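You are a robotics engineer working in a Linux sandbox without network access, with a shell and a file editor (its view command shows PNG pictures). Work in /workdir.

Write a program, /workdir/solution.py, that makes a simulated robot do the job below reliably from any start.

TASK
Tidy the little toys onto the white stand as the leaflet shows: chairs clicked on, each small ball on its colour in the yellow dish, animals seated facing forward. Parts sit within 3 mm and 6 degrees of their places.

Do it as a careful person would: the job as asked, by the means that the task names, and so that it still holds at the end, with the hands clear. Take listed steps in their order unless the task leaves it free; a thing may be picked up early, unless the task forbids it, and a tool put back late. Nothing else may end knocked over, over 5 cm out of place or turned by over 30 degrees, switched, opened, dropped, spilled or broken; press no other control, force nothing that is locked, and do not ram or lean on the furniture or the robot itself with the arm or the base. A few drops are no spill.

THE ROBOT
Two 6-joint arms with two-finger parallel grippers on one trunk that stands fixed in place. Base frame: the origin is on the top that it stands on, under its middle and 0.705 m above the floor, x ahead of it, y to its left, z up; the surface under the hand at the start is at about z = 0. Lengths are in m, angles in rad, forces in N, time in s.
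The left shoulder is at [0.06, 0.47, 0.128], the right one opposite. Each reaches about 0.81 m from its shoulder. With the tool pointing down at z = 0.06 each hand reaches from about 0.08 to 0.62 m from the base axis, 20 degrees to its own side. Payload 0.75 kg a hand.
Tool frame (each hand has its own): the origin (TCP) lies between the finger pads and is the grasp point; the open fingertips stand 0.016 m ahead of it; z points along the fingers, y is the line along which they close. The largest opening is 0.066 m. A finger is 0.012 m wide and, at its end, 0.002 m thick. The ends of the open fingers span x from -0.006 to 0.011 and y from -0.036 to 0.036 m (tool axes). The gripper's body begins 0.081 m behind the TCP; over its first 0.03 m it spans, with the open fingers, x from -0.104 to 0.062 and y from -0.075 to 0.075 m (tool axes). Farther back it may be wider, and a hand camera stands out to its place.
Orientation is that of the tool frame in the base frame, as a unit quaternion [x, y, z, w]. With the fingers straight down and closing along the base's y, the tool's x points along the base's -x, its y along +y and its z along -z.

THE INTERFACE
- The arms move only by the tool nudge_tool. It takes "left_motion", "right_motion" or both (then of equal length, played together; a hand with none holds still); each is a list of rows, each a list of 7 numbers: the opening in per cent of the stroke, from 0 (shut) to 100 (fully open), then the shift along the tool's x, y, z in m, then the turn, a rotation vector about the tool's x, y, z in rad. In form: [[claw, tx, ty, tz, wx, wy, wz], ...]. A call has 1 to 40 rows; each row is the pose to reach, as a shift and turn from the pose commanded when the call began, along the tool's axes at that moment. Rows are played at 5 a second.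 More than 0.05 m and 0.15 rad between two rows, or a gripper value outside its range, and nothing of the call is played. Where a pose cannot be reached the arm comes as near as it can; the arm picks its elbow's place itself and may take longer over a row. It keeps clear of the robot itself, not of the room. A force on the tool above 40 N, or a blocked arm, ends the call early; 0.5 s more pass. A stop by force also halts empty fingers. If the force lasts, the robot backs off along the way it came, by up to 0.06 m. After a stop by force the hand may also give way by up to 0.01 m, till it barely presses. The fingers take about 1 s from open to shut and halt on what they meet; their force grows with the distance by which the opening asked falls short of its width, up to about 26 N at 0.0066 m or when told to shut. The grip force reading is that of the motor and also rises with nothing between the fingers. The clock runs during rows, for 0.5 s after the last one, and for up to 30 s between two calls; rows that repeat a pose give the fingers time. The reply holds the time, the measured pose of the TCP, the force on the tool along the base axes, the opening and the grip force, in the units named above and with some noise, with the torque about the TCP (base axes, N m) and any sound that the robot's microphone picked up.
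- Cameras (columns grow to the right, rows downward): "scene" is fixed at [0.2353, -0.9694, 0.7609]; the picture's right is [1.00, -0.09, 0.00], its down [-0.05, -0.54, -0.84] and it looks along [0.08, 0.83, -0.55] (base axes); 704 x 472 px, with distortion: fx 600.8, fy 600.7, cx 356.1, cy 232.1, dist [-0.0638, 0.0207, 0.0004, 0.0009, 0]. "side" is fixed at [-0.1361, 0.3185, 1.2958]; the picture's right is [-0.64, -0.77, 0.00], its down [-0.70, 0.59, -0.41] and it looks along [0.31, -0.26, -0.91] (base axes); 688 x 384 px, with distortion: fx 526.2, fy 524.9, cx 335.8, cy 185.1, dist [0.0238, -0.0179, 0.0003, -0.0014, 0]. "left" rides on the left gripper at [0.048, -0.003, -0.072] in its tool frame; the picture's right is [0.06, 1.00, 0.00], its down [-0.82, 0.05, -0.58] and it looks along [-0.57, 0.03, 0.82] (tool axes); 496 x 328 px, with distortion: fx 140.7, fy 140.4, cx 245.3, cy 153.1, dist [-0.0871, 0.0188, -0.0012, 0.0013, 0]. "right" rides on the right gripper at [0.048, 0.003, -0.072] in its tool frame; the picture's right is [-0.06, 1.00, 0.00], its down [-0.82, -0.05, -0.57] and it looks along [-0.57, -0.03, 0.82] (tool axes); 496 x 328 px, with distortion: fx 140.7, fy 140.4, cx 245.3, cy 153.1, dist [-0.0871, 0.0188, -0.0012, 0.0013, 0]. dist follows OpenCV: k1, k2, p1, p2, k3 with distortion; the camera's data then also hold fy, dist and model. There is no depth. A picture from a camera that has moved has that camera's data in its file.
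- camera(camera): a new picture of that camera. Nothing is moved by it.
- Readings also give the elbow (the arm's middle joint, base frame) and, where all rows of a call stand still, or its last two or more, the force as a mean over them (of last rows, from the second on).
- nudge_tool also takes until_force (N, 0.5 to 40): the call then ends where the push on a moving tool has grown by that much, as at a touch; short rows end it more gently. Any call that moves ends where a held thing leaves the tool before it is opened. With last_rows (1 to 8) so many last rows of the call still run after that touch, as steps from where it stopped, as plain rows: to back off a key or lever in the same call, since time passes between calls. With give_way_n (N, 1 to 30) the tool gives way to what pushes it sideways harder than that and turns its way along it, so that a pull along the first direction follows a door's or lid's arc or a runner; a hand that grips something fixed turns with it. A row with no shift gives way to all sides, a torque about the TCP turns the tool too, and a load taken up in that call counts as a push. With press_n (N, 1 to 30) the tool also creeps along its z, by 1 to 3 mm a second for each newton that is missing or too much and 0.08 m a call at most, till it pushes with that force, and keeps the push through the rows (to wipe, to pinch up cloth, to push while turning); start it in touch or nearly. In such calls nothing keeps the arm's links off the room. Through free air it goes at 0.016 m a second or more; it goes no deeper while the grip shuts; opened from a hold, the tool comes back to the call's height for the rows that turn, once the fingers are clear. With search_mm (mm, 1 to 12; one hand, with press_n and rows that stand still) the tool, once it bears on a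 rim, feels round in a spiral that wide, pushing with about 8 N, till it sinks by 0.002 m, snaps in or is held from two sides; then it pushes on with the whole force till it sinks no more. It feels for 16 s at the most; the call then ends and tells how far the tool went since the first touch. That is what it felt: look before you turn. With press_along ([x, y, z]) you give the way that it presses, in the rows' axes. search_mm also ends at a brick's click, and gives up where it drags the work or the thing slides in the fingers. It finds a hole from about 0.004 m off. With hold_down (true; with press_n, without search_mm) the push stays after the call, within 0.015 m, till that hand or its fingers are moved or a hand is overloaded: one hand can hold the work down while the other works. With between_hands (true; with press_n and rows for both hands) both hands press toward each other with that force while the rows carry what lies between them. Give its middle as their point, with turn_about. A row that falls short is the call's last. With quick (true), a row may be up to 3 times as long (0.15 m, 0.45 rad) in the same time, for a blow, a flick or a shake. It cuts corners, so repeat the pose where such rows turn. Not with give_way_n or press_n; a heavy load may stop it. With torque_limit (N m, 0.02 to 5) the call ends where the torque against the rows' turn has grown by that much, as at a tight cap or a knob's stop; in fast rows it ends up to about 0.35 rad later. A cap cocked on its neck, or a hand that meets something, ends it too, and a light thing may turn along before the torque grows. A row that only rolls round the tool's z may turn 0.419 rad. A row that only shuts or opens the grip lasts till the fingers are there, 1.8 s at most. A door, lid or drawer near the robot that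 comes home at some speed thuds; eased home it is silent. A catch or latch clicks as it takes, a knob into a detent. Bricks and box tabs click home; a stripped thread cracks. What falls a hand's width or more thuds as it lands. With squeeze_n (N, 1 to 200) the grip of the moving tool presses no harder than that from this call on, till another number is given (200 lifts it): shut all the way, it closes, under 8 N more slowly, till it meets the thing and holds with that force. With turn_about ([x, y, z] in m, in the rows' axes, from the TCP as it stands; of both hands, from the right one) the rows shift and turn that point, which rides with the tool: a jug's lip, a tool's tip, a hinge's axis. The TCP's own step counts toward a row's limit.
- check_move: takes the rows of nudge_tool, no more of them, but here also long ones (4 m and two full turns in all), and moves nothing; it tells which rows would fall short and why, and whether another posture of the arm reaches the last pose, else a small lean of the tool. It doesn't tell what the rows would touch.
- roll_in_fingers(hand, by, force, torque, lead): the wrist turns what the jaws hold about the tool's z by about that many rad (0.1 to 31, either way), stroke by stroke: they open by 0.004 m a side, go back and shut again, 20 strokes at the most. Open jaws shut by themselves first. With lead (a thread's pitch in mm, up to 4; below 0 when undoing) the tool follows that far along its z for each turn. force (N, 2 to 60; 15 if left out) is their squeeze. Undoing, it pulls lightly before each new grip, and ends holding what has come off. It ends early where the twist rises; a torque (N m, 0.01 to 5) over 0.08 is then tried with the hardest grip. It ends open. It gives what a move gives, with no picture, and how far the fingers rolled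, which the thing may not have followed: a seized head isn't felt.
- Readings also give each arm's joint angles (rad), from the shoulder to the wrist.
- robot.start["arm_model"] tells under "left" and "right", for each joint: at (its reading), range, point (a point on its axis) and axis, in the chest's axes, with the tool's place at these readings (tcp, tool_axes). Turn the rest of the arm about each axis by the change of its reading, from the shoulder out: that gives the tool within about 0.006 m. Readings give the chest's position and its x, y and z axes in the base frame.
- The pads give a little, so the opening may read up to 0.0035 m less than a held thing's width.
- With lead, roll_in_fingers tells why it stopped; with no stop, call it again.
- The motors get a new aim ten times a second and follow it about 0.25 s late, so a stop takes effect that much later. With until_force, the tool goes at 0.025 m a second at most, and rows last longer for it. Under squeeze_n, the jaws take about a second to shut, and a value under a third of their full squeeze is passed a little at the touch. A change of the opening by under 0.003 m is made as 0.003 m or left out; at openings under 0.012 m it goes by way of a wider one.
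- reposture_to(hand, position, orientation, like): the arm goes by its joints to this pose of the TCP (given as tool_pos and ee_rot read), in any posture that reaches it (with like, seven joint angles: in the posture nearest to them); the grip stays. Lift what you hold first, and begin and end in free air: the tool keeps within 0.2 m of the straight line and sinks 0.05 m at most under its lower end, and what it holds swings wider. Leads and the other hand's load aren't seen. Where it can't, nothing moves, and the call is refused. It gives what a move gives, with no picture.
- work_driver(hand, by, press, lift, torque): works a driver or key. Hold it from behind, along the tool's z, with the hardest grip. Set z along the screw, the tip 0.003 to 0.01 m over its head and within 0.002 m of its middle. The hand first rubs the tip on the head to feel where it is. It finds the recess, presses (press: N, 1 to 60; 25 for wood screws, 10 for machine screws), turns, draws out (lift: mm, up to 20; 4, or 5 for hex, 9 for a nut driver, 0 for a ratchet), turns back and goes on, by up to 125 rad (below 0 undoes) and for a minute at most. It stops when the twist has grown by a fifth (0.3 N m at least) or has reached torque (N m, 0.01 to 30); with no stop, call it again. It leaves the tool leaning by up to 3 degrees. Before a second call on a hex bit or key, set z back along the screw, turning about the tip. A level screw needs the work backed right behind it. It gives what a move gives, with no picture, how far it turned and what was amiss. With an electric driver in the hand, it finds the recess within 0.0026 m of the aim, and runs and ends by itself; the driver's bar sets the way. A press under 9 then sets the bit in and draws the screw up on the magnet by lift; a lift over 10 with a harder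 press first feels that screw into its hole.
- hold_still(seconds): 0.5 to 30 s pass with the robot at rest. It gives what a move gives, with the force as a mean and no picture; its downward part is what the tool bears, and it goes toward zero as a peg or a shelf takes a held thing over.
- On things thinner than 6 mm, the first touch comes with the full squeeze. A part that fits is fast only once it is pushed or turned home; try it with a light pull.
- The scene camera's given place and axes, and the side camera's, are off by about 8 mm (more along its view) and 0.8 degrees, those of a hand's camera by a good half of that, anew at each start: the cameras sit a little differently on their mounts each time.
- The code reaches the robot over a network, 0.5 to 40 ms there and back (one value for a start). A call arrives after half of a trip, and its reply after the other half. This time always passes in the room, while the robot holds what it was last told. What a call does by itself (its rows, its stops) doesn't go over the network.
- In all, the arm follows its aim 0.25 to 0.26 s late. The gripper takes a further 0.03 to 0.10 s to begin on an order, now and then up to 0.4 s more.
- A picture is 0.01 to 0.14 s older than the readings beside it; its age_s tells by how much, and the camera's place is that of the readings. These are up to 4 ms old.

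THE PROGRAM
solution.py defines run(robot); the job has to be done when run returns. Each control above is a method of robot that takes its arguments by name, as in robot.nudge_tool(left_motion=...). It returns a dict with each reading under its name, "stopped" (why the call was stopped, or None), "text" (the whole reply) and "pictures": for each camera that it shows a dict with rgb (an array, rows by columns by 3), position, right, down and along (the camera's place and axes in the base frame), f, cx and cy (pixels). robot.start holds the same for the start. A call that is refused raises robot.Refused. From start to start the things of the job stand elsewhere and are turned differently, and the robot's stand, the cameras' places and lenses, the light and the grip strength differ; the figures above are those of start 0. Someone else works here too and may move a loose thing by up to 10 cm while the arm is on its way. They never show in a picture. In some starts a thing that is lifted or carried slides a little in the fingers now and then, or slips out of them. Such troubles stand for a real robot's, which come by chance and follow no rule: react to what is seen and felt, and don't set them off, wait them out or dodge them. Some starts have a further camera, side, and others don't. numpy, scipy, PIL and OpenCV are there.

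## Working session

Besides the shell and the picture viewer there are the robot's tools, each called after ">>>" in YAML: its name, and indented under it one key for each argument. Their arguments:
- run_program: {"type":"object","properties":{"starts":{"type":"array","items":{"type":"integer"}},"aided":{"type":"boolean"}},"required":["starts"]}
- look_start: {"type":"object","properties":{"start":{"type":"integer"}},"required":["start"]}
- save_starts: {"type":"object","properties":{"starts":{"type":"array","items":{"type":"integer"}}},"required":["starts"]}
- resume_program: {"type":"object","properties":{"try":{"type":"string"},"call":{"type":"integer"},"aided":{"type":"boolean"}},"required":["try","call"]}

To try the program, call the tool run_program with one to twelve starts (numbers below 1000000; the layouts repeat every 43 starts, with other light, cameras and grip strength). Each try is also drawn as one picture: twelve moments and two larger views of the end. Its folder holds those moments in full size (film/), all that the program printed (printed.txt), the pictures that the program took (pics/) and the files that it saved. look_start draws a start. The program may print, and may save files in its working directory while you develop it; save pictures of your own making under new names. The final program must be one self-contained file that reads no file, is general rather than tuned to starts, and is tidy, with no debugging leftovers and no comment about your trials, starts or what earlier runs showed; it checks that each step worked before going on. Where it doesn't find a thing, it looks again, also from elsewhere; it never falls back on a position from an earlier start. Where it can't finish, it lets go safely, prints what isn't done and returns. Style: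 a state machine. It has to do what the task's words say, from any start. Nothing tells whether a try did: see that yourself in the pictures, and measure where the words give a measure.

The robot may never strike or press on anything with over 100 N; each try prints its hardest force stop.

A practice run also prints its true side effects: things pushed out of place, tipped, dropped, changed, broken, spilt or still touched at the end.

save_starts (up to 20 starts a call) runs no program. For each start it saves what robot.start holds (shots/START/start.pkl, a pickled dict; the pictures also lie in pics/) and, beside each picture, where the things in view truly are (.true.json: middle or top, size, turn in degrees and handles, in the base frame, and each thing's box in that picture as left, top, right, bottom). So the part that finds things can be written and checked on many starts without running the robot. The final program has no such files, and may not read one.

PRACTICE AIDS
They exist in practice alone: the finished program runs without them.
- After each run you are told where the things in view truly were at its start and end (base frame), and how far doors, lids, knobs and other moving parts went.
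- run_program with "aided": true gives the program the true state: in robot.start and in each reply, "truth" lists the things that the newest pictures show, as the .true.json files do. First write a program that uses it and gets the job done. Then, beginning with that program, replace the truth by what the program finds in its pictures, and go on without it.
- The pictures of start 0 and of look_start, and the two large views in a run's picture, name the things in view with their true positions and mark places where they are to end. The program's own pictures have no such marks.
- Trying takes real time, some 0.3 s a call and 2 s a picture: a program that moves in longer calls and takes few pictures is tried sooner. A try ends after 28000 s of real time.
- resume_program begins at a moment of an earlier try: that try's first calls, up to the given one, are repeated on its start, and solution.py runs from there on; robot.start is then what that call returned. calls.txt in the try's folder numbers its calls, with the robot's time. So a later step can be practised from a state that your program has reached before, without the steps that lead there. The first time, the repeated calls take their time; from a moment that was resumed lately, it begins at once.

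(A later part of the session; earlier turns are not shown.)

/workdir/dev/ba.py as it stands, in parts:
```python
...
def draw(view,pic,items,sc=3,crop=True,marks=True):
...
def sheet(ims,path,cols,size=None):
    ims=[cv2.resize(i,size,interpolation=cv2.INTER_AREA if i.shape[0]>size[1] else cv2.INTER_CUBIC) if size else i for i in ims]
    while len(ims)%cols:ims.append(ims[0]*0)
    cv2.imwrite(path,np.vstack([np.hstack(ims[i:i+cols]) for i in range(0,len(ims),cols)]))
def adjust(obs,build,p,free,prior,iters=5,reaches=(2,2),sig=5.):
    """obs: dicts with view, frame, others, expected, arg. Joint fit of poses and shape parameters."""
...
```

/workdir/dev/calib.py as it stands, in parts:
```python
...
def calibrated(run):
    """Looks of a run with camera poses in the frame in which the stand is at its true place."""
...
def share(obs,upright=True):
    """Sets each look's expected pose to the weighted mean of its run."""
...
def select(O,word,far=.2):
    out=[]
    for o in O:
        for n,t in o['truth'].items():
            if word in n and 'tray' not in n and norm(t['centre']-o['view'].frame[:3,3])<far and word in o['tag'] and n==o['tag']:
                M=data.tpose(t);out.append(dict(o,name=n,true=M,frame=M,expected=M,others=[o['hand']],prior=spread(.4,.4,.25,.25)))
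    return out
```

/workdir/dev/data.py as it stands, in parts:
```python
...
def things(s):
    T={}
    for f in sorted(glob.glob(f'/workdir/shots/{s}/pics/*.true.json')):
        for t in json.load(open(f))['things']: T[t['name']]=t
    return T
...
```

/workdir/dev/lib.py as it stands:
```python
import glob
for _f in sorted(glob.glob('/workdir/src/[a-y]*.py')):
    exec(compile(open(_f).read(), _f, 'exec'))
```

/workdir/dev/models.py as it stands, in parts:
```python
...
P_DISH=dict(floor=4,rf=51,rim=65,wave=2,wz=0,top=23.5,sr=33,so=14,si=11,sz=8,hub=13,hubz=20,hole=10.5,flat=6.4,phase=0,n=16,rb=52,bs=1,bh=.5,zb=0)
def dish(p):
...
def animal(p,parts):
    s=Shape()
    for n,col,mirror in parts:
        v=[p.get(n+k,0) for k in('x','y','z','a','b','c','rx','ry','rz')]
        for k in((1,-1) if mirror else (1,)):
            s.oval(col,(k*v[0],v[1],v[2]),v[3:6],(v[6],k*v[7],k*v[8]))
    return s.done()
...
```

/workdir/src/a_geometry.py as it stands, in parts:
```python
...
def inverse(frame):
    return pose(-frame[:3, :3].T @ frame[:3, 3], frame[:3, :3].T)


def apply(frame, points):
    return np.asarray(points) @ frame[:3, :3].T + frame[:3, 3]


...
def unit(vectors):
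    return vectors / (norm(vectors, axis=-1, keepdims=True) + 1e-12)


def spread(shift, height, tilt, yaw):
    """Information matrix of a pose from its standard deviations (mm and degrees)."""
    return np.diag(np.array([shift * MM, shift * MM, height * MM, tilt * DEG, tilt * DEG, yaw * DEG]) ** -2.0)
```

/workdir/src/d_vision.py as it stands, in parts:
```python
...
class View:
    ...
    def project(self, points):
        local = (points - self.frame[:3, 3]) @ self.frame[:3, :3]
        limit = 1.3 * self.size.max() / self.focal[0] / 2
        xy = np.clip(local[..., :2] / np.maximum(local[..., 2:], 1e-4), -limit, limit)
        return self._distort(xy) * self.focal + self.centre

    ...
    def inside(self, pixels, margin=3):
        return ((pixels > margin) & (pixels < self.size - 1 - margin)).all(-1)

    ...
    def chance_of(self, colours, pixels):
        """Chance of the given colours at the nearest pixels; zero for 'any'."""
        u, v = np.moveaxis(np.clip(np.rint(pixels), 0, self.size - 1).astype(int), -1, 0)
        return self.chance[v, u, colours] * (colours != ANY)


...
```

View /workdir/v/a.png

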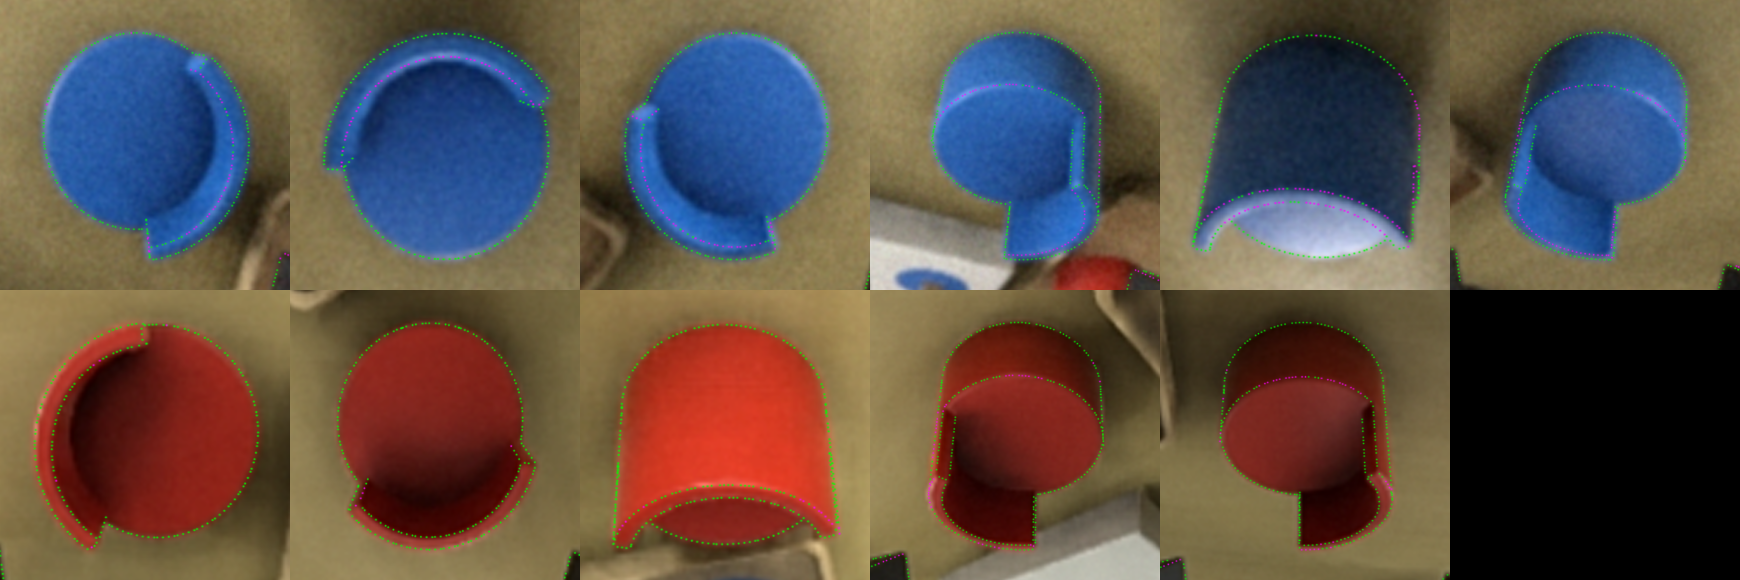

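View /workdir/v/b.png

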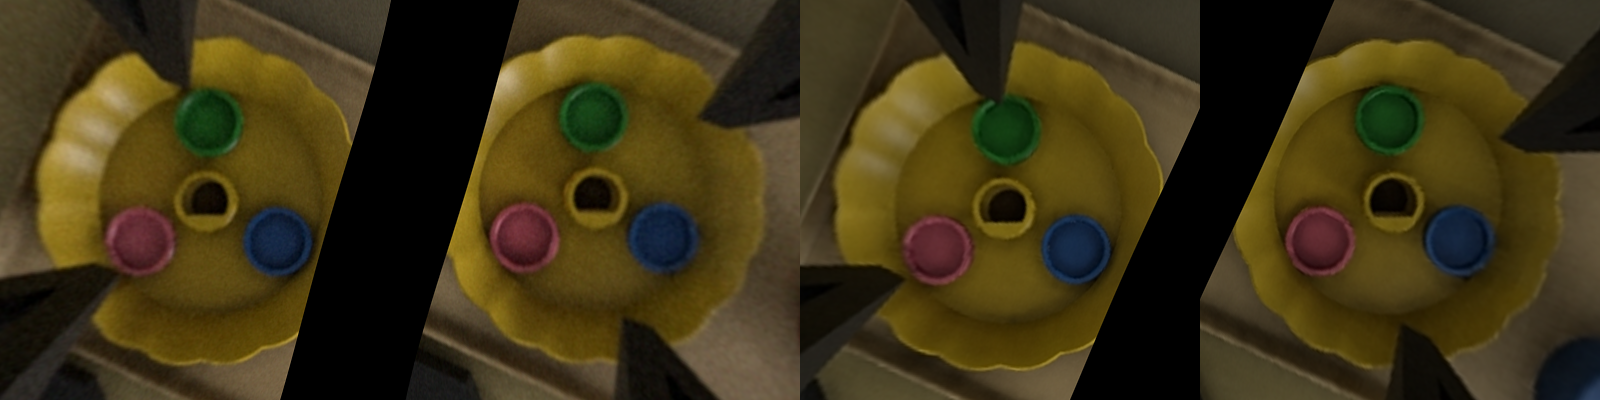

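```bash
cd /workdir; sed -i 's/^P_STAND=.*/P_STAND=dict(w=80,l=104.9,h=27.4,cx=42,cy=66,cr=21.7,dy=-38,dr=29.7,peg=6,pegh=38.1,dp=10,flat=5.9,dph=42.7,wb=80,lb=105,h2=25.9)/' dev/models.py; rm runs/*/cal_*; python m_chair.py | tail -n 5
cat > m_dish.py <<'EOF'
import sys;sys.path.insert(0,'/workdir/dev')
from calib import *
O=calibrated('runs/010_start3')+calibrated('runs/010_start11')
obs=select(O,'dish')
p=dict(P_DISH,sr=36,so=15,rim=64,wave=3)
for k in range(3):
    p=adjust(obs,dish,p,['floor','rim','wave','wz','top','sr','so','sz','hub','hubz','hole','flat','phase','bs'],None,2,(6,4,2) if k==0 else (2,2),3);share(obs)
print({k:round(v,2) for k,v in p.items()})
ims=[draw(o['view'],o['pic'],[(dish(p),o['frame']),o['hand']],4) for o in obs[1::2][:8]]
sheet(ims,'v/a.png',4,(440,440))
EOF
python m_dish.py | tail -n 6
```

```text
1 23 of 23 [92.2 20.7] step 0.02
r=27.82(0.04), seat=21.99(0.31), top=45.92(0.22), ri=23.77(0.10), half=68.77(0.16), bb=1.49(0.26), bt=0.54(0.36), bs=1.64(0.50)
    _start3 little blue chair mean-true [ 0.2  0.1 -0.  -0.1  0.   0. ] own [ 0.1  0.1 -0. ]
    start11 little red chair mean-true [-1.3 -0.3  0.  -0.1  0.1  0.1] own [1.2 0.7 0. ]
{'r': 27.82, 'seat': 21.99, 'top': 45.92, 'ri': 23.77, 'half': 68.77, 'bb': 1.49, 'bs': 1.64, 'bt': 0.54, 'zb': 0}
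0 16 of 16 [67.3 34.9] step 0.82
1 16 of 16 [71.4 33.2] step 0.52
floor=4.68(0.22), rim=67.04(0.13), wave=-0.20(0.13), wz=-1.93(0.23), top=24.67(0.22), sr=37.05(0.06), so=15.86(0.04), sz=8.74(0.27), hub=13.00(0.09), hubz=19.27(0.26), hole=10.21(0.10), flat=6.19(0.15), phase=-1.76(1.60), bs=-0.08(0.33)
    _start3 little yellow dish mean-true [ 0.2 -0.3  0.4 -0.   0.2  0. ] own [0.4 0.  0.4]
    start11 little yellow dish mean-true [-2.3  0.1  0.6  0.1  0.   0.2] own [-1.  -2.   0.6]
{'floor': 4.68, 'rf': 51, 'rim': 67.04, 'wave': -0.2, 'wz': -1.93, 'top': 24.67, 'sr': 37.05, 'so': 15.86, 'si': 11, 'sz': 8.74, 'hub': 13.0, 'hubz': 19.27, 'hole': 10.21, 'flat': 6.19, 'phase': -1.76, 'n': 16, 'rb': 52, 'bs': -0.08, 'bh': 0.5, 'zb': 0}
```

View /workdir/v/a.png

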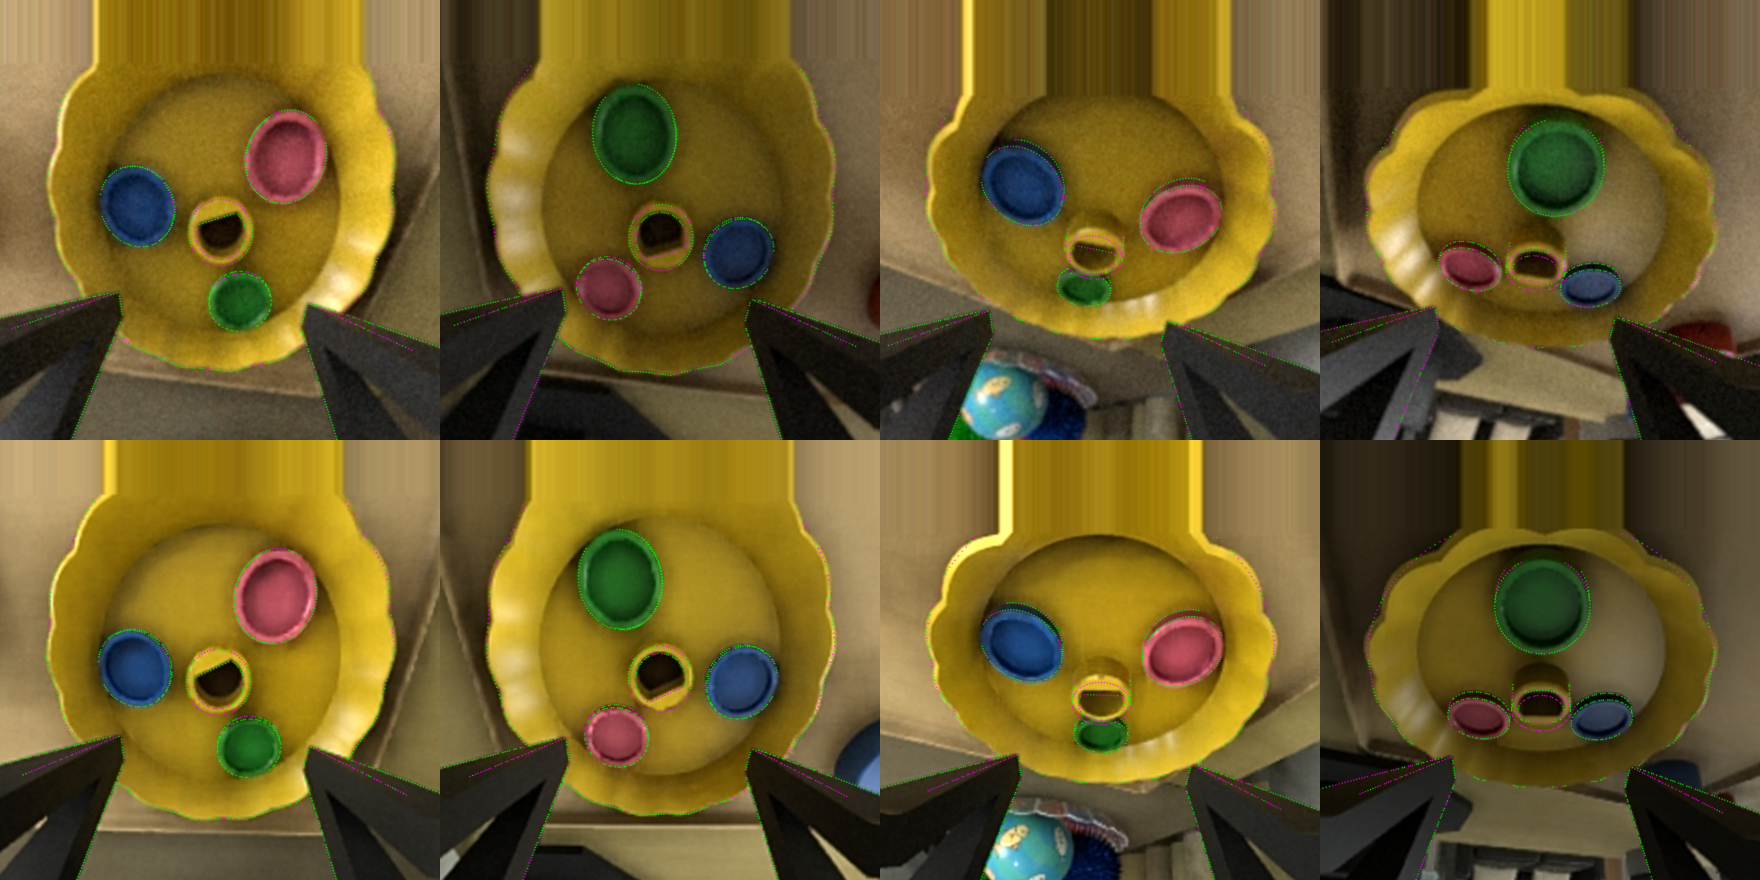

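```bash
cd /workdir; sed -i "s/^P_CHAIR=.*/P_CHAIR=dict(r=27.82,seat=22,top=45.92,ri=23.77,half=68.8,bb=1.5,bs=1.6,bt=0.55,zb=0)/" dev/models.py
cat > m_dish.py <<'EOF'
import sys;sys.path.insert(0,'/workdir/dev')
from calib import *
O=calibrated('runs/010_start3')+calibrated('runs/010_start11')
obs=select(O,'dish')
p0=dict(P_DISH,sr=37,so=15.86,sz=8.7,floor=4.6,bs=0.01,rim=65,wave=2,wz=1,top=23,hub=13,hole=10.3,flat=6.2)
for o in obs:
    o['fit']=Fit([o['view']],dish(p0),o['frame'],spread(3,1,.3,1),o['others']);o['frame']=o['expected']=o['fit'].frame
best=None
for ph,hz in((90,16),(45,18),(135,22)):
    p=adjust(obs,dish,dict(p0,phase=ph,hubz=hz),['floor','rim','wave','wz','top','sr','so','sz','hub','hubz','hole','flat','phase'],None,4,(2,2),10)
    sc=np.mean([o['fit'].count for o in obs]);print(sc)
    if best is None or sc>best[0]:best=sc,p
p=best[1];print({k:round(v,2) for k,v in p.items()})
ims=[draw(o['view'],o['pic'],[(dish(p),o['frame']),o['hand']],4) for o in obs[9::2][:4]]
sheet(ims,'v/a.png',2,(700,700))
EOF
python m_dish.py | grep -v '^[012] '
```

```text
3 16 of 16 [85.5 26.5] step 0.02
floor=4.42(0.21), rim=65.59(0.11), wave=2.26(0.07), wz=-0.14(0.13), top=23.30(0.19), sr=37.04(0.06), so=15.85(0.03), sz=8.78(0.20), hub=13.19(0.08), hubz=16.03(0.21), hole=10.00(0.07), flat=6.01(0.12), phase=89.68(0.64)
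323.20388438571746
3 16 of 16 [75.1 30.5] step 4.74
floor=4.46(0.21), rim=65.41(0.12), wave=1.71(0.12), wz=-1.00(0.18), top=24.29(0.21), sr=37.03(0.06), so=15.84(0.03), sz=8.86(0.20), hub=13.06(0.08), hubz=16.18(0.21), hole=10.02(0.07), flat=6.03(0.12), phase=55.00(1.63)
274.05228834257144
3 16 of 16 [71.3 31.4] step 3.31
floor=4.44(0.21), rim=65.33(0.12), wave=1.74(0.11), wz=-1.17(0.18), top=24.46(0.20), sr=37.05(0.06), so=15.85(0.03), sz=8.81(0.20), hub=13.01(0.09), hubz=21.63(0.31), hole=10.56(0.10), flat=6.35(0.19), phase=125.00(1.51)
258.6788155564665
{'floor': 4.42, 'rf': 51, 'rim': 65.59, 'wave': 2.26, 'wz': -0.14, 'top': 23.3, 'sr': 37.04, 'so': 15.85, 'si': 11, 'sz': 8.78, 'hub': 13.19, 'hubz': 16.03, 'hole': 10.0, 'flat': 6.01, 'phase': 89.68, 'n': 16, 'rb': 52, 'bs': 0.01, 'bh': 0.5, 'zb': 0}
```

View /workdir/v/a.png

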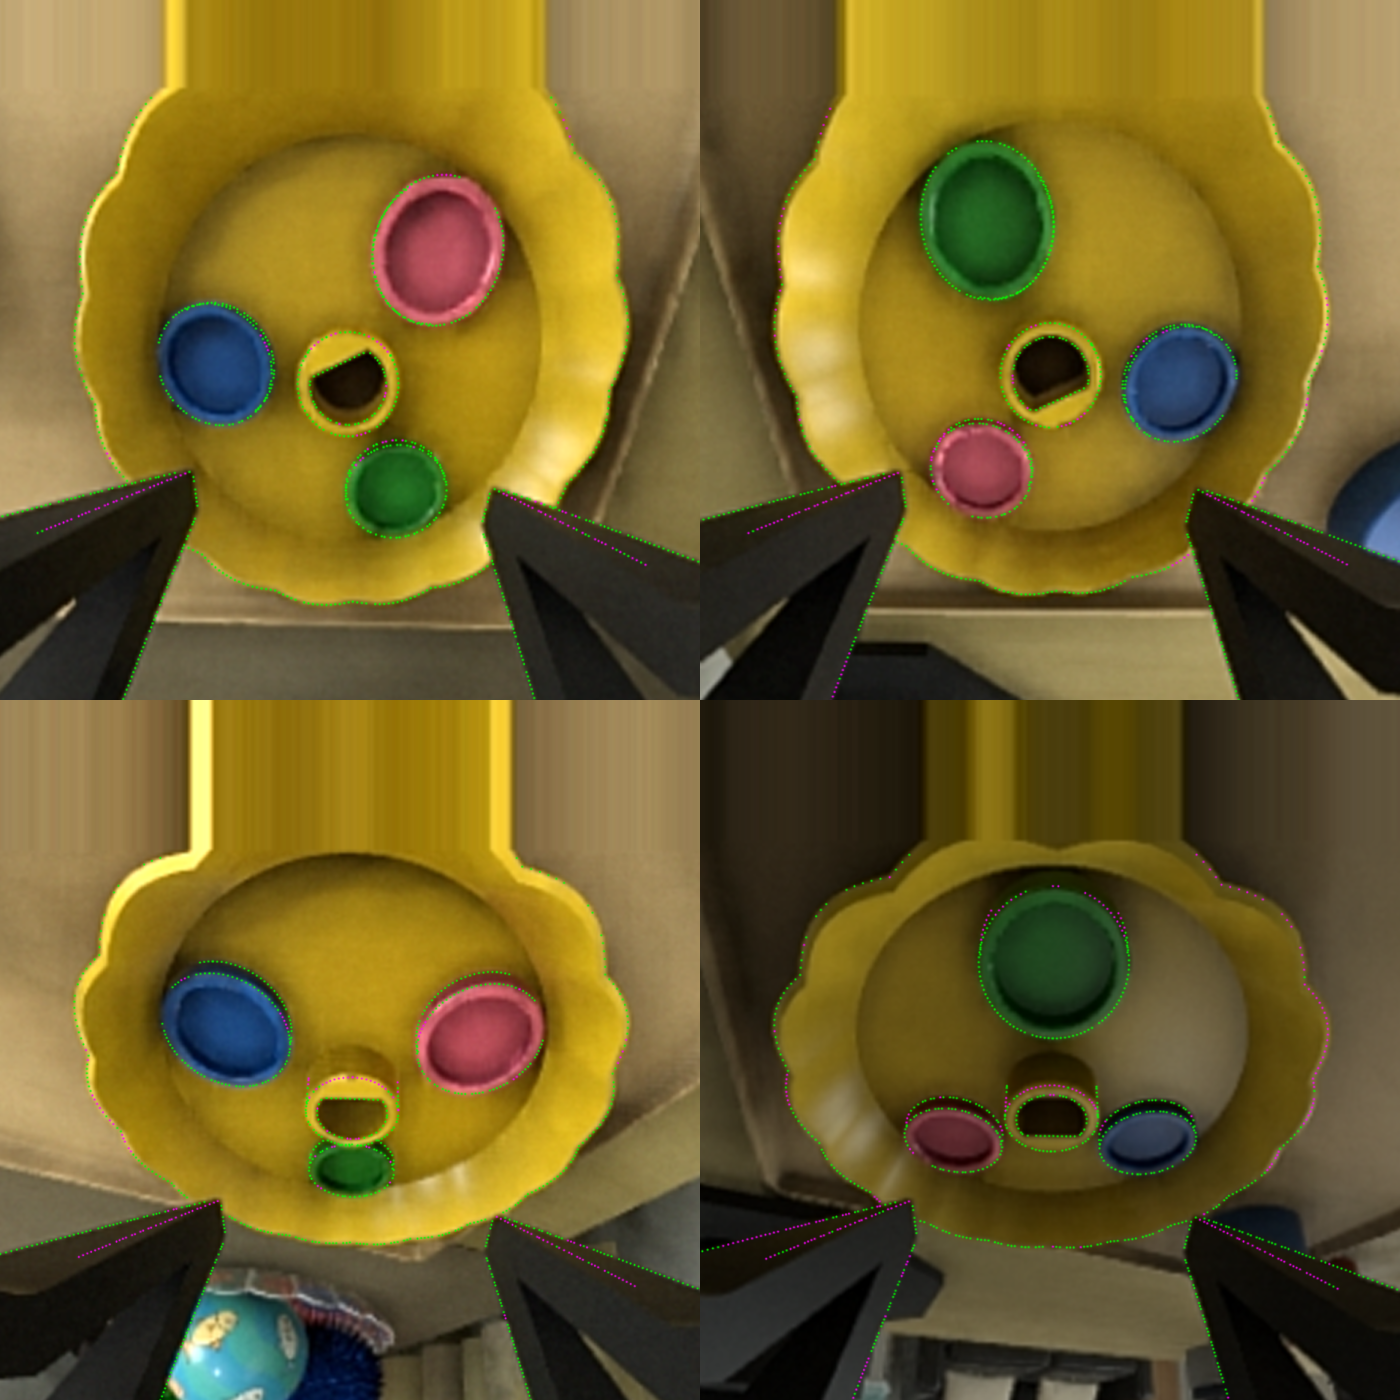

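```bash
cd /workdir; sed -i "s/^P_DISH=.*/P_DISH=dict(floor=4.42,rf=55,rim=65.59,wave=2.26,wz=0,top=23.2,sr=37.04,so=15.85,sz=8.78,hub=13.19,hubz=16.03,hole=10,flat=6,phase=90,n=16,rb=56,bs=0.01)/" dev/models.py
cat > t.py <<'EOF'
import sys;sys.path.insert(0,'/workdir/dev')
from calib import *
O=calibrated('runs/010_start3')+calibrated('runs/010_start11')+calibrated('runs/006_start3')+calibrated('runs/006_start8')
rows=[]
for word,cols in(('bear',['brown','black','white']),('rabbit',['white','black','pink','red'])):
    obs=select(O,word,.25);print(len(obs))
    x,y,z=np.mgrid[-35:35:1.,-35:35:1.,0:100:1.];P=np.stack([x,y,z],-1).reshape(-1,3)*MM;miss=np.zeros(len(P))
    for o in obs:
        v=o['view'];px=v.project(apply(o['true'],P));c=sum(v.chance_of(np.array(COLOUR[k]),px) for k in cols);miss+=(c<.3)*v.inside(px)
    V=(miss<(3.5 if word=='bear' else 1.5)).reshape(x.shape)
    ims=[]
    for ax in(1,0,2):
        d=np.where(V.any(ax),V.argmax(ax) if ax<2 else V[...,::-1].argmax(ax),70).T[::-1].astype(float)
        im=cv2.applyColorMap(np.clip(d*5,0,255).astype('uint8'),cv2.COLORMAP_TURBO);im[d==70]=255
        im=cv2.resize(np.pad(im,((100-len(im),0),(0,0),(0,0))),None,fx=4,fy=4,interpolation=0);im[::40]=0;im[:,20::40]=0;ims.append(im)
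    # frontal texture from the most frontal views
    for o in sorted(obs,key=lambda o:unit(apply(inverse(o['true']),o['view'].frame[:3,3]))[1])[:2]:
        g=np.mgrid[100:0:-.25,-35:35:.25];Q=np.stack([g[1],0*g[0]-14,g[0]],-1)*MM
        im=cv2.remap(o['pic']['rgb'][...,::-1].copy(),o['view'].project(apply(o['true'],Q)).astype('float32'),None,cv2.INTER_CUBIC);im=np.clip(im*1.5,0,255).astype('uint8');im[::40]=0;im[:,20::40]=0;ims.append(im)
    rows.append(np.hstack(ims))
cv2.imwrite('v/a.png',np.vstack(rows))
EOF
python t.py
```

```text
runs/006_start3 left 33 cost/obs 2.5 off [-0.1 -0.1 -0.2  0.2  0.2 -4.5] base [-1.2  0.4 -1.5  0.1 -0.1 -0. ] mount [-1.54, -0.2, -0.59, 0.19, 0.2, -0.01]
runs/006_start8 left 28 cost/obs 3.0 off [ 0.3  0.2 -0.1 -4.2 -2.1  8.3] base [ 0.7 -1.4  2.1 -0.1 -0.2  1.5] mount [-0.83, 1.11, -0.34, 0.3, 0.23, 0.01]
30
23
```

View /workdir/v/a.png

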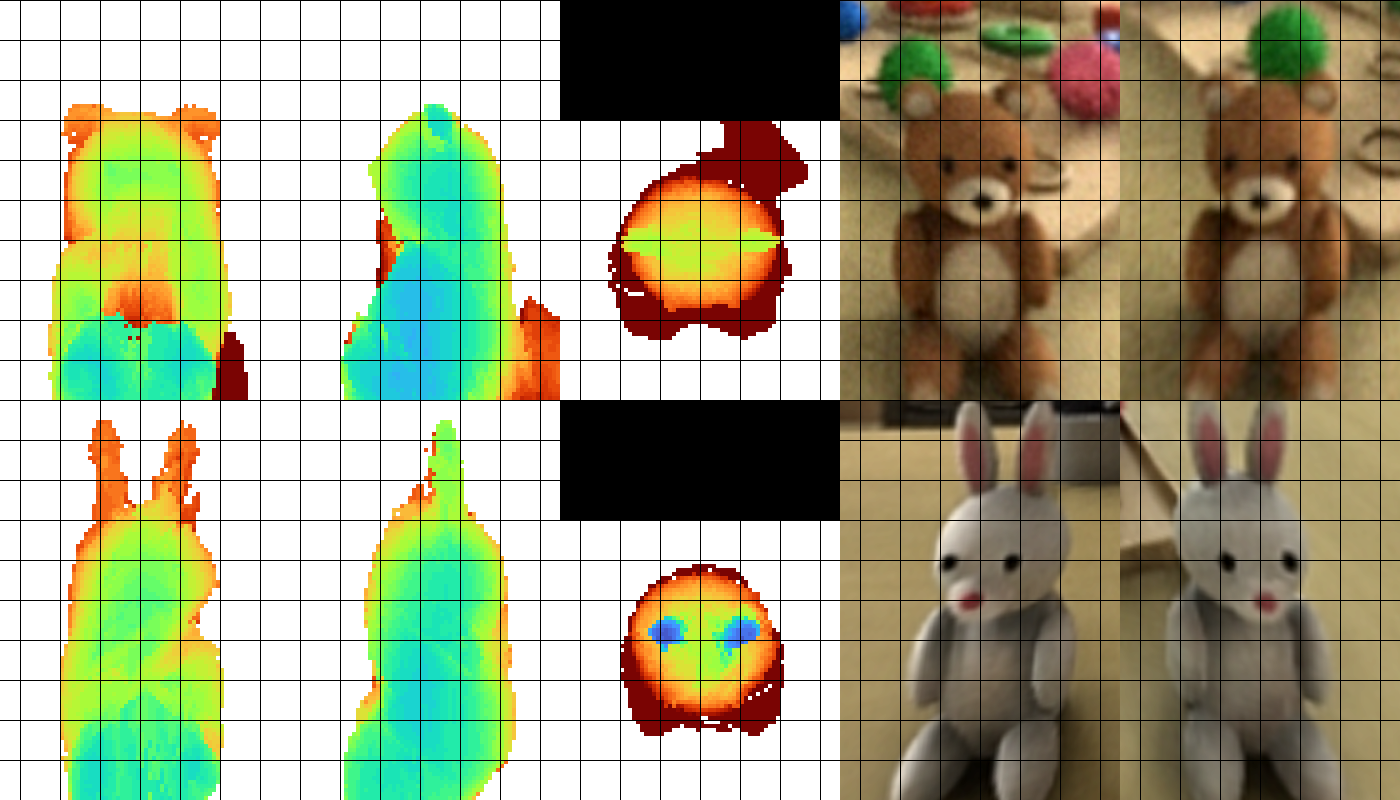

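```bash
cd /workdir; cat > m_animal.py <<'EOF'
import sys;sys.path.insert(0,'/workdir/dev')
from calib import *
word=sys.argv[1]
O=sum([calibrated('runs/'+r) for r in(('010_start3','006_start3') if word=='bear' else('010_start11','006_start8'))],[])
G={'bear':[('body','brown',0,(0,0,22,17,16,21)),('head','brown',0,(0,0,55,17,15,15)),('ear','brown',1,(13.5,0,68,5.5,3,5.5)),('arm','brown',1,(16.5,-4,28,5,6,12,0,0,0)),
 ('leg','brown',1,(11.5,-13,8,7.5,11.5,8,0,0,0)),('muz','any',0,(0,-12.5,51,7.5,5,5.5)),('nose','black',0,(0,-17,53,2.6,1.8,2)),('eye','black',1,(6.5,-13.5,58.5,2,1.8,2)),('belly','any',0,(0,-10,23,10,7,12))],
 'rabbit':[('body','white',0,(0,0,22,16.5,16,21)),('head','white',0,(0,0,56,16,15,15)),('ear','white',1,(8.5,1,81,4.5,3,14,0,8,0)),('arm','white',1,(15.5,-4,28,5,6,12,0,0,0)),
 ('leg','white',1,(11,-13,8,7.5,11.5,8,0,0,0)),('muz','white',0,(0,-12.5,51,6,4.5,4.5)),('nose','pink',0,(0,-16.5,53,2.6,1.8,2)),('eye','black',1,(6.5,-13.5,59,2,1.8,2)),('inner','pink',1,(8.5,-1,81,2.5,1.5,9,0,8,0))]}[word]
K=('x','y','z','a','b','c','rx','ry','rz');p={};parts=[]
for n,col,m,v in G:
    parts.append((n,col,m))
    for k,x in zip(K,v):
        if m or k!='x':p[n+k]=x
if os.path.exists(f'dev/{word}.pkl'):p.update(pickle.load(open(f'dev/{word}.pkl','rb'))[0])
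build=lambda q:animal(q,parts)
obs=select(O,word,.22)
free=[k for k in p if k not in('bodyy','noseb','eyeb','innerb')]
for k in range(int(sys.argv[2])):
    p=adjust(obs,build,p,free,None,2,(3,2),2);share(obs)
pickle.dump((p,parts),open(f'dev/{word}.pkl','wb'))
for n,col,m in parts:print(n,col,m,[round(p.get(n+k,0),1) for k in K])
ims=[draw(o['view'],o['pic'],[(build(p),o['frame']),o['hand']],6) for o in obs[1::2][:12]]
sheet(ims,f'v/{word}.png',6,(300,300))
EOF
export OMP_NUM_THREADS=1 OPENBLAS_NUM_THREADS=1; (python m_animal.py bear 4 > v/bear.txt & python m_animal.py rabbit 4 > v/rabbit.txt; wait); for w in bear rabbit; do tail -n 13 v/$w.txt | grep -v bodyz=; done; python -c "
import cv2,numpy as np;cv2.imwrite('v/a.png',np.vstack([cv2.imread('v/%s.png'%w) for w in('bear','rabbit')]))"
```

```text
1 30 of 30 [73.4 30.6] step 0.10
    _start3 little brown bear mean-true [ 0.6  0.   0.1  0.2 -0.   0.3] own [-0.4  0.5  0.1]
    _start3 little brown bear mean-true [ 0.8 -0.3  0.3  0.1  0.   0.5] own [-0.2  0.8  0.3]
body brown 0 [0, 0, 20.0, 17.5, 15.2, 22.1, 0, 0, 0]
head brown 0 [0, 2.7, 53.1, 18.3, 16.3, 15.8, 0, 0, 0]
ear brown 1 [13.9, 3.0, 67.4, 6.1, 3.7, 6.1, 0, 0, 0]
arm brown 1 [16.4, -2.5, 25.4, 5.4, 8.4, 11.4, -6.4, 1.2, 3.1]
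leg brown 1 [12.1, -12.1, 6.5, 7.4, 9.8, 7.1, 0.0, 0.3, 4.3]
muz any 0 [0, -12.5, 48.9, 7.9, 4.7, 5.7, 0, 0, 0]
nose black 0 [0, -17.1, 51.0, 2.1, 1.8, 1.2, 0, 0, 0]
eye black 1 [8.0, -12.9, 57.7, 1.5, 1.8, 1.5, 0, 0, 0]
belly any 0 [0, -8.9, 22.2, 10.4, 6.2, 11.2, 0, 0, 0]
1 23 of 23 [77.3 26.6] step 0.41
    _start8 little white rabbit mean-true [ 0.4 -1.   0.6  0.1  0.  -0.2] own [-1.  -0.4  0.6]
    start11 little white rabbit mean-true [-0.8 -0.7 -0.1  0.1 -0.1  0.1] own [ 0.6  0.8 -0.1]
body white 0 [0, 0, 22.5, 18.3, 13.3, 22.9, 0, 0, 0]
head white 0 [0, 3.6, 53.1, 18.6, 16.4, 16.0, 0, 0, 0]
ear white 1 [8.6, 4.8, 79.5, 5.4, 3.5, 15.4, -0.7, 8.2, 0.4]
arm white 1 [16.6, -2.5, 25.8, 5.4, 7.9, 11.4, -4.0, 1.9, 0.8]
leg white 1 [11.8, -10.8, 6.9, 7.5, 11.0, 6.8, 0.8, 0.0, 9.0]
muz white 0 [0, -12.8, 50.6, 6.8, 3.2, 3.8, 0, 0, 0]
nose pink 0 [0, -16.4, 51.1, 2.3, 1.8, 1.5, 0, 0, 0]
eye black 1 [8.1, -12.0, 57.7, 1.7, 1.8, 1.6, 0, 0, 0]
inner pink 1 [8.4, 2.5, 78.0, 3.3, 1.5, 10.6, 2.3, 7.9, -0.0]
numpy/_core/fromnumeric.py:3860: RuntimeWarning: Mean of empty slice.
  return _methods._mean(a, axis=axis, dtype=dtype,
numpy/_core/_methods.py:144: RuntimeWarning: invalid value encountered in scalar divide
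  ret = ret.dtype.type(ret / rcount)
```

View /workdir/v/a.png

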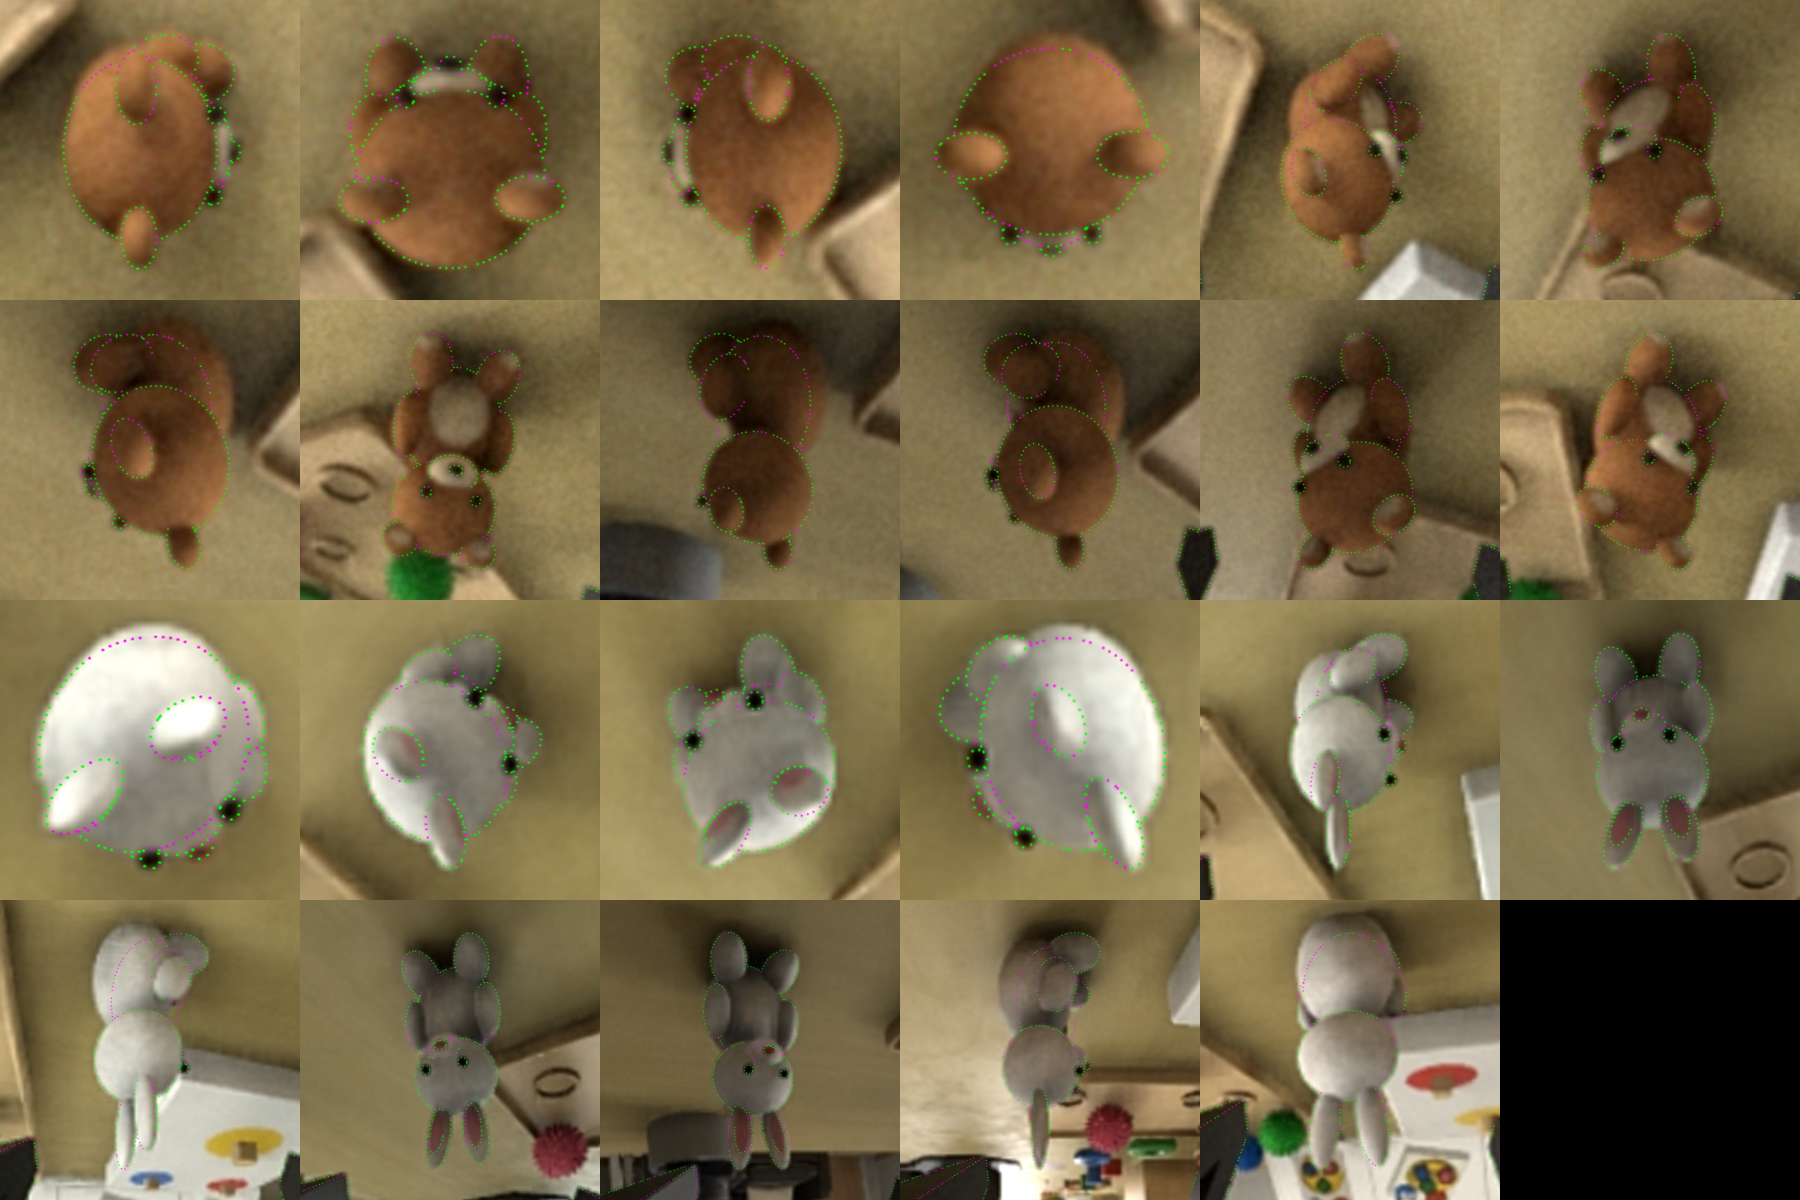

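```bash
cd /workdir; cat > m_animal.py <<'EOF'
import sys;sys.path.insert(0,'/workdir/dev')
from calib import *
O=sum([calibrated('runs/'+r) for r in('010_start3','006_start3','010_start11','006_start8')],[])
K=('x','y','z','a','b','c','rx','ry','rz')
def parts(w):
    c='brown' if w=='bear' else 'white'
    return [('body',c,0),('head',c,0),('arm',c,1),('leg',c,1),('eye','black',1)]+([('bear',c,1),('bmuz','any',0),('bnose','black',0),('belly','any',0)] if w=='bear' else [('ear',c,1),('muz',c,0),('nose','pink',0),('inner','pink',1)])
if os.path.exists('dev/animal.pkl'):p=pickle.load(open('dev/animal.pkl','rb'))
else:
    p=pickle.load(open('dev/rabbit.pkl','rb'))[0];b=pickle.load(open('dev/bear.pkl','rb'))[0]
    p.update({'b'+k:v for k,v in b.items() if k[:3] in('ear','muz','nos')});p.update({k:v for k,v in b.items() if k.startswith('belly')})
    p.update(bodyy=4.5,bodya=19,bodyb=17,bodyz=20,bodyc=21,heady=3.2)
build=lambda q,w:animal(q,parts(w))
obs=[dict(o,arg=w) for w in('bear','rabbit') for o in select(O,w,.22)]
free=[k for k in p if k not in('noseb','bnoseb','eyeb','innerb','heady')]
for k in range(int(sys.argv[1])):
    p=adjust(obs,build,p,free,None,2,(3,2),2);share(obs)
pickle.dump(p,open('dev/animal.pkl','wb'))
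for n,col,m in parts('bear')+parts('rabbit')[5:]:print(n,col,m,[round(p.get(n+k,0),1) for k in K])
ims=[draw(o['view'],o['pic'],[(build(p,o['arg']),o['frame']),o['hand']],6) for o in obs[2::3][:18]]
sheet(ims,'v/a.png',6,(280,280))
EOF
export OMP_NUM_THREADS=1 OPENBLAS_NUM_THREADS=1; python m_animal.py 5 2>&1 | tail -n 19 | grep -v bodyz=
```

```text
1 53 of 53 [82.8 27.5] step 0.25
    _start3 little brown bear mean-true [ 0.3  0.1 -0.3  0.1 -0.1  0.2] own [-0.3  0.2 -0.3]
    start11 little white rabbit mean-true [-0.9 -0.7 -0.2  0.3 -0.  -0.1] own [ 0.7  0.9 -0.2]
    _start8 little white rabbit mean-true [ 0.3 -0.9  0.5  0.1 -0.1 -0.3] own [-0.9 -0.4  0.5]
    _start3 little brown bear mean-true [ 0.4 -0.2 -0.2 -0.1 -0.   0.2] own [-0.1  0.5 -0.2]
body brown 0 [0, 5.0, 18.1, 19.1, 16.5, 23.3, 0, 0, 0]
head brown 0 [0, 3.2, 53.3, 18.4, 16.3, 16.0, 0, 0, 0]
arm brown 1 [16.3, -2.7, 26.1, 5.6, 7.6, 11.1, -16.6, 3.8, 6.2]
leg brown 1 [11.5, -10.5, 7.0, 7.6, 11.5, 6.9, 1.7, 1.5, 13.8]
eye black 1 [8.1, -12.3, 57.9, 1.6, 1.8, 1.6, 0, 0, 0]
bear brown 1 [13.9, 3.5, 67.8, 6.1, 3.7, 6.0, 0, 0, 0]
bmuz any 0 [0, -12.0, 49.2, 7.9, 4.8, 5.6, 0, 0, 0]
bnose black 0 [0, -16.6, 51.4, 2.1, 1.8, 1.3, 0, 0, 0]
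belly any 0 [0, -8.0, 20.6, 10.5, 3.6, 14.8, 0, 0, 0]
ear white 1 [8.6, 4.4, 79.7, 5.3, 3.5, 15.5, -0.3, 8.1, 0.7]
muz white 0 [0, -12.9, 50.1, 7.6, 3.6, 3.1, 0, 0, 0]
nose pink 0 [0, -16.9, 51.3, 2.2, 1.8, 1.4, 0, 0, 0]
inner pink 1 [8.4, 2.1, 77.9, 3.3, 1.5, 11.1, 3.7, 7.4, 0.3]
```

View /workdir/v/a.png

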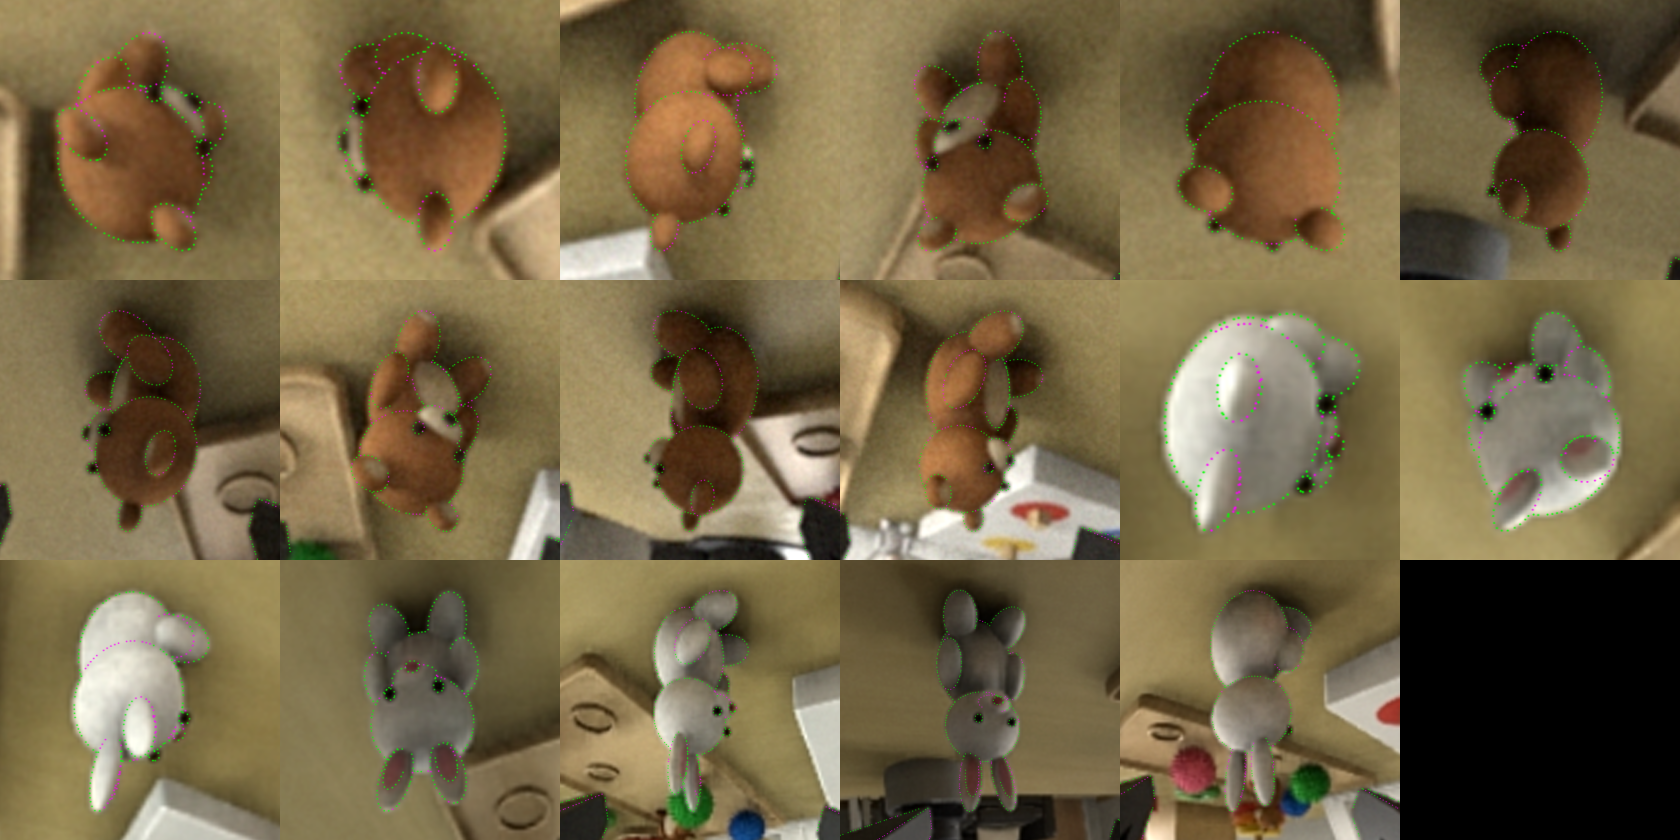

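```bash
cd /workdir; cat leaf.py | head -30; ls runs/004_start5/pics | head -40; python -c "
import json;d=json.load(open('shots/0/pics/000_scene.true.json'));print(d.keys());print([t for t in d['things'] if 'stand' in t['name'] or 'bear' in t['name']])
import sys;sys.path.insert(0,'dev');import data
for s in range(8):print(data.things(s).get('toy corner leaflet'))"
```

```text
import pickle,json,cv2,numpy as np
def proj(p,P):
    R=np.array([p['right'],p['down'],p['along']]);X=(P-p['position'])@R.T
    K=np.array([[p['f'],0,p['cx']],[0,p['fy'],p['cy']],[0,0,1]])
    return cv2.projectPoints(X.reshape(-1,3),np.zeros(3),np.zeros(3),K,np.array(p['dist']))[0].reshape(P.shape[:-1]+(2,))
tiles=[]
for s in [0,7,9,13,17,22,25,28,33,37,39,41]:
    st=pickle.load(open(f'shots/{s}/start.pkl','rb'))
    p=st['pictures']['scene']
    u,v=np.meshgrid(np.linspace(0.23,-0.30,636),np.linspace(1.15,-0.15,450))
    P=np.stack([0.545+0.185*v,u,0.265*v],-1)
    m=proj(p,P).astype('float32')
    t=cv2.remap(p['rgb'],m[...,0],m[...,1],cv2.INTER_CUBIC)
    t=np.clip(t*(230/np.percentile(t,95)),0,255).astype('uint8')
    tiles.append(t[...,::-1])
cv2.imwrite('v/a.png',np.vstack([np.hstack(tiles[i*3:i*3+3]) for i in range(4)]))
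000_left.json
000_left.png
000_right.json
000_right.png
000_scene.json
000_scene.png
000_side.json
000_side.png
dict_keys(['time_s', 'things'])
[{'name': 'white toy stand', 'centre': [0.303, 0.039, 0.022], 'size': [0.16, 0.21, 0.043], 'yaw': -79.0, 'tilt': 0, 'foot_top_z': [0.0, 0.043], 'box': [284, 239, 400, 306]}, {'name': 'little brown bear', 'centre': [0.405, -0.203, 0.042], 'size': [0.044, 0.044, 0.074], 'yaw': -75.0, 'tilt': 0, 'foot_top_z': [0.005, 0.079], 'box': [393, 314, 420, 360]}]
None
None
None
None
None
None
None
None
```

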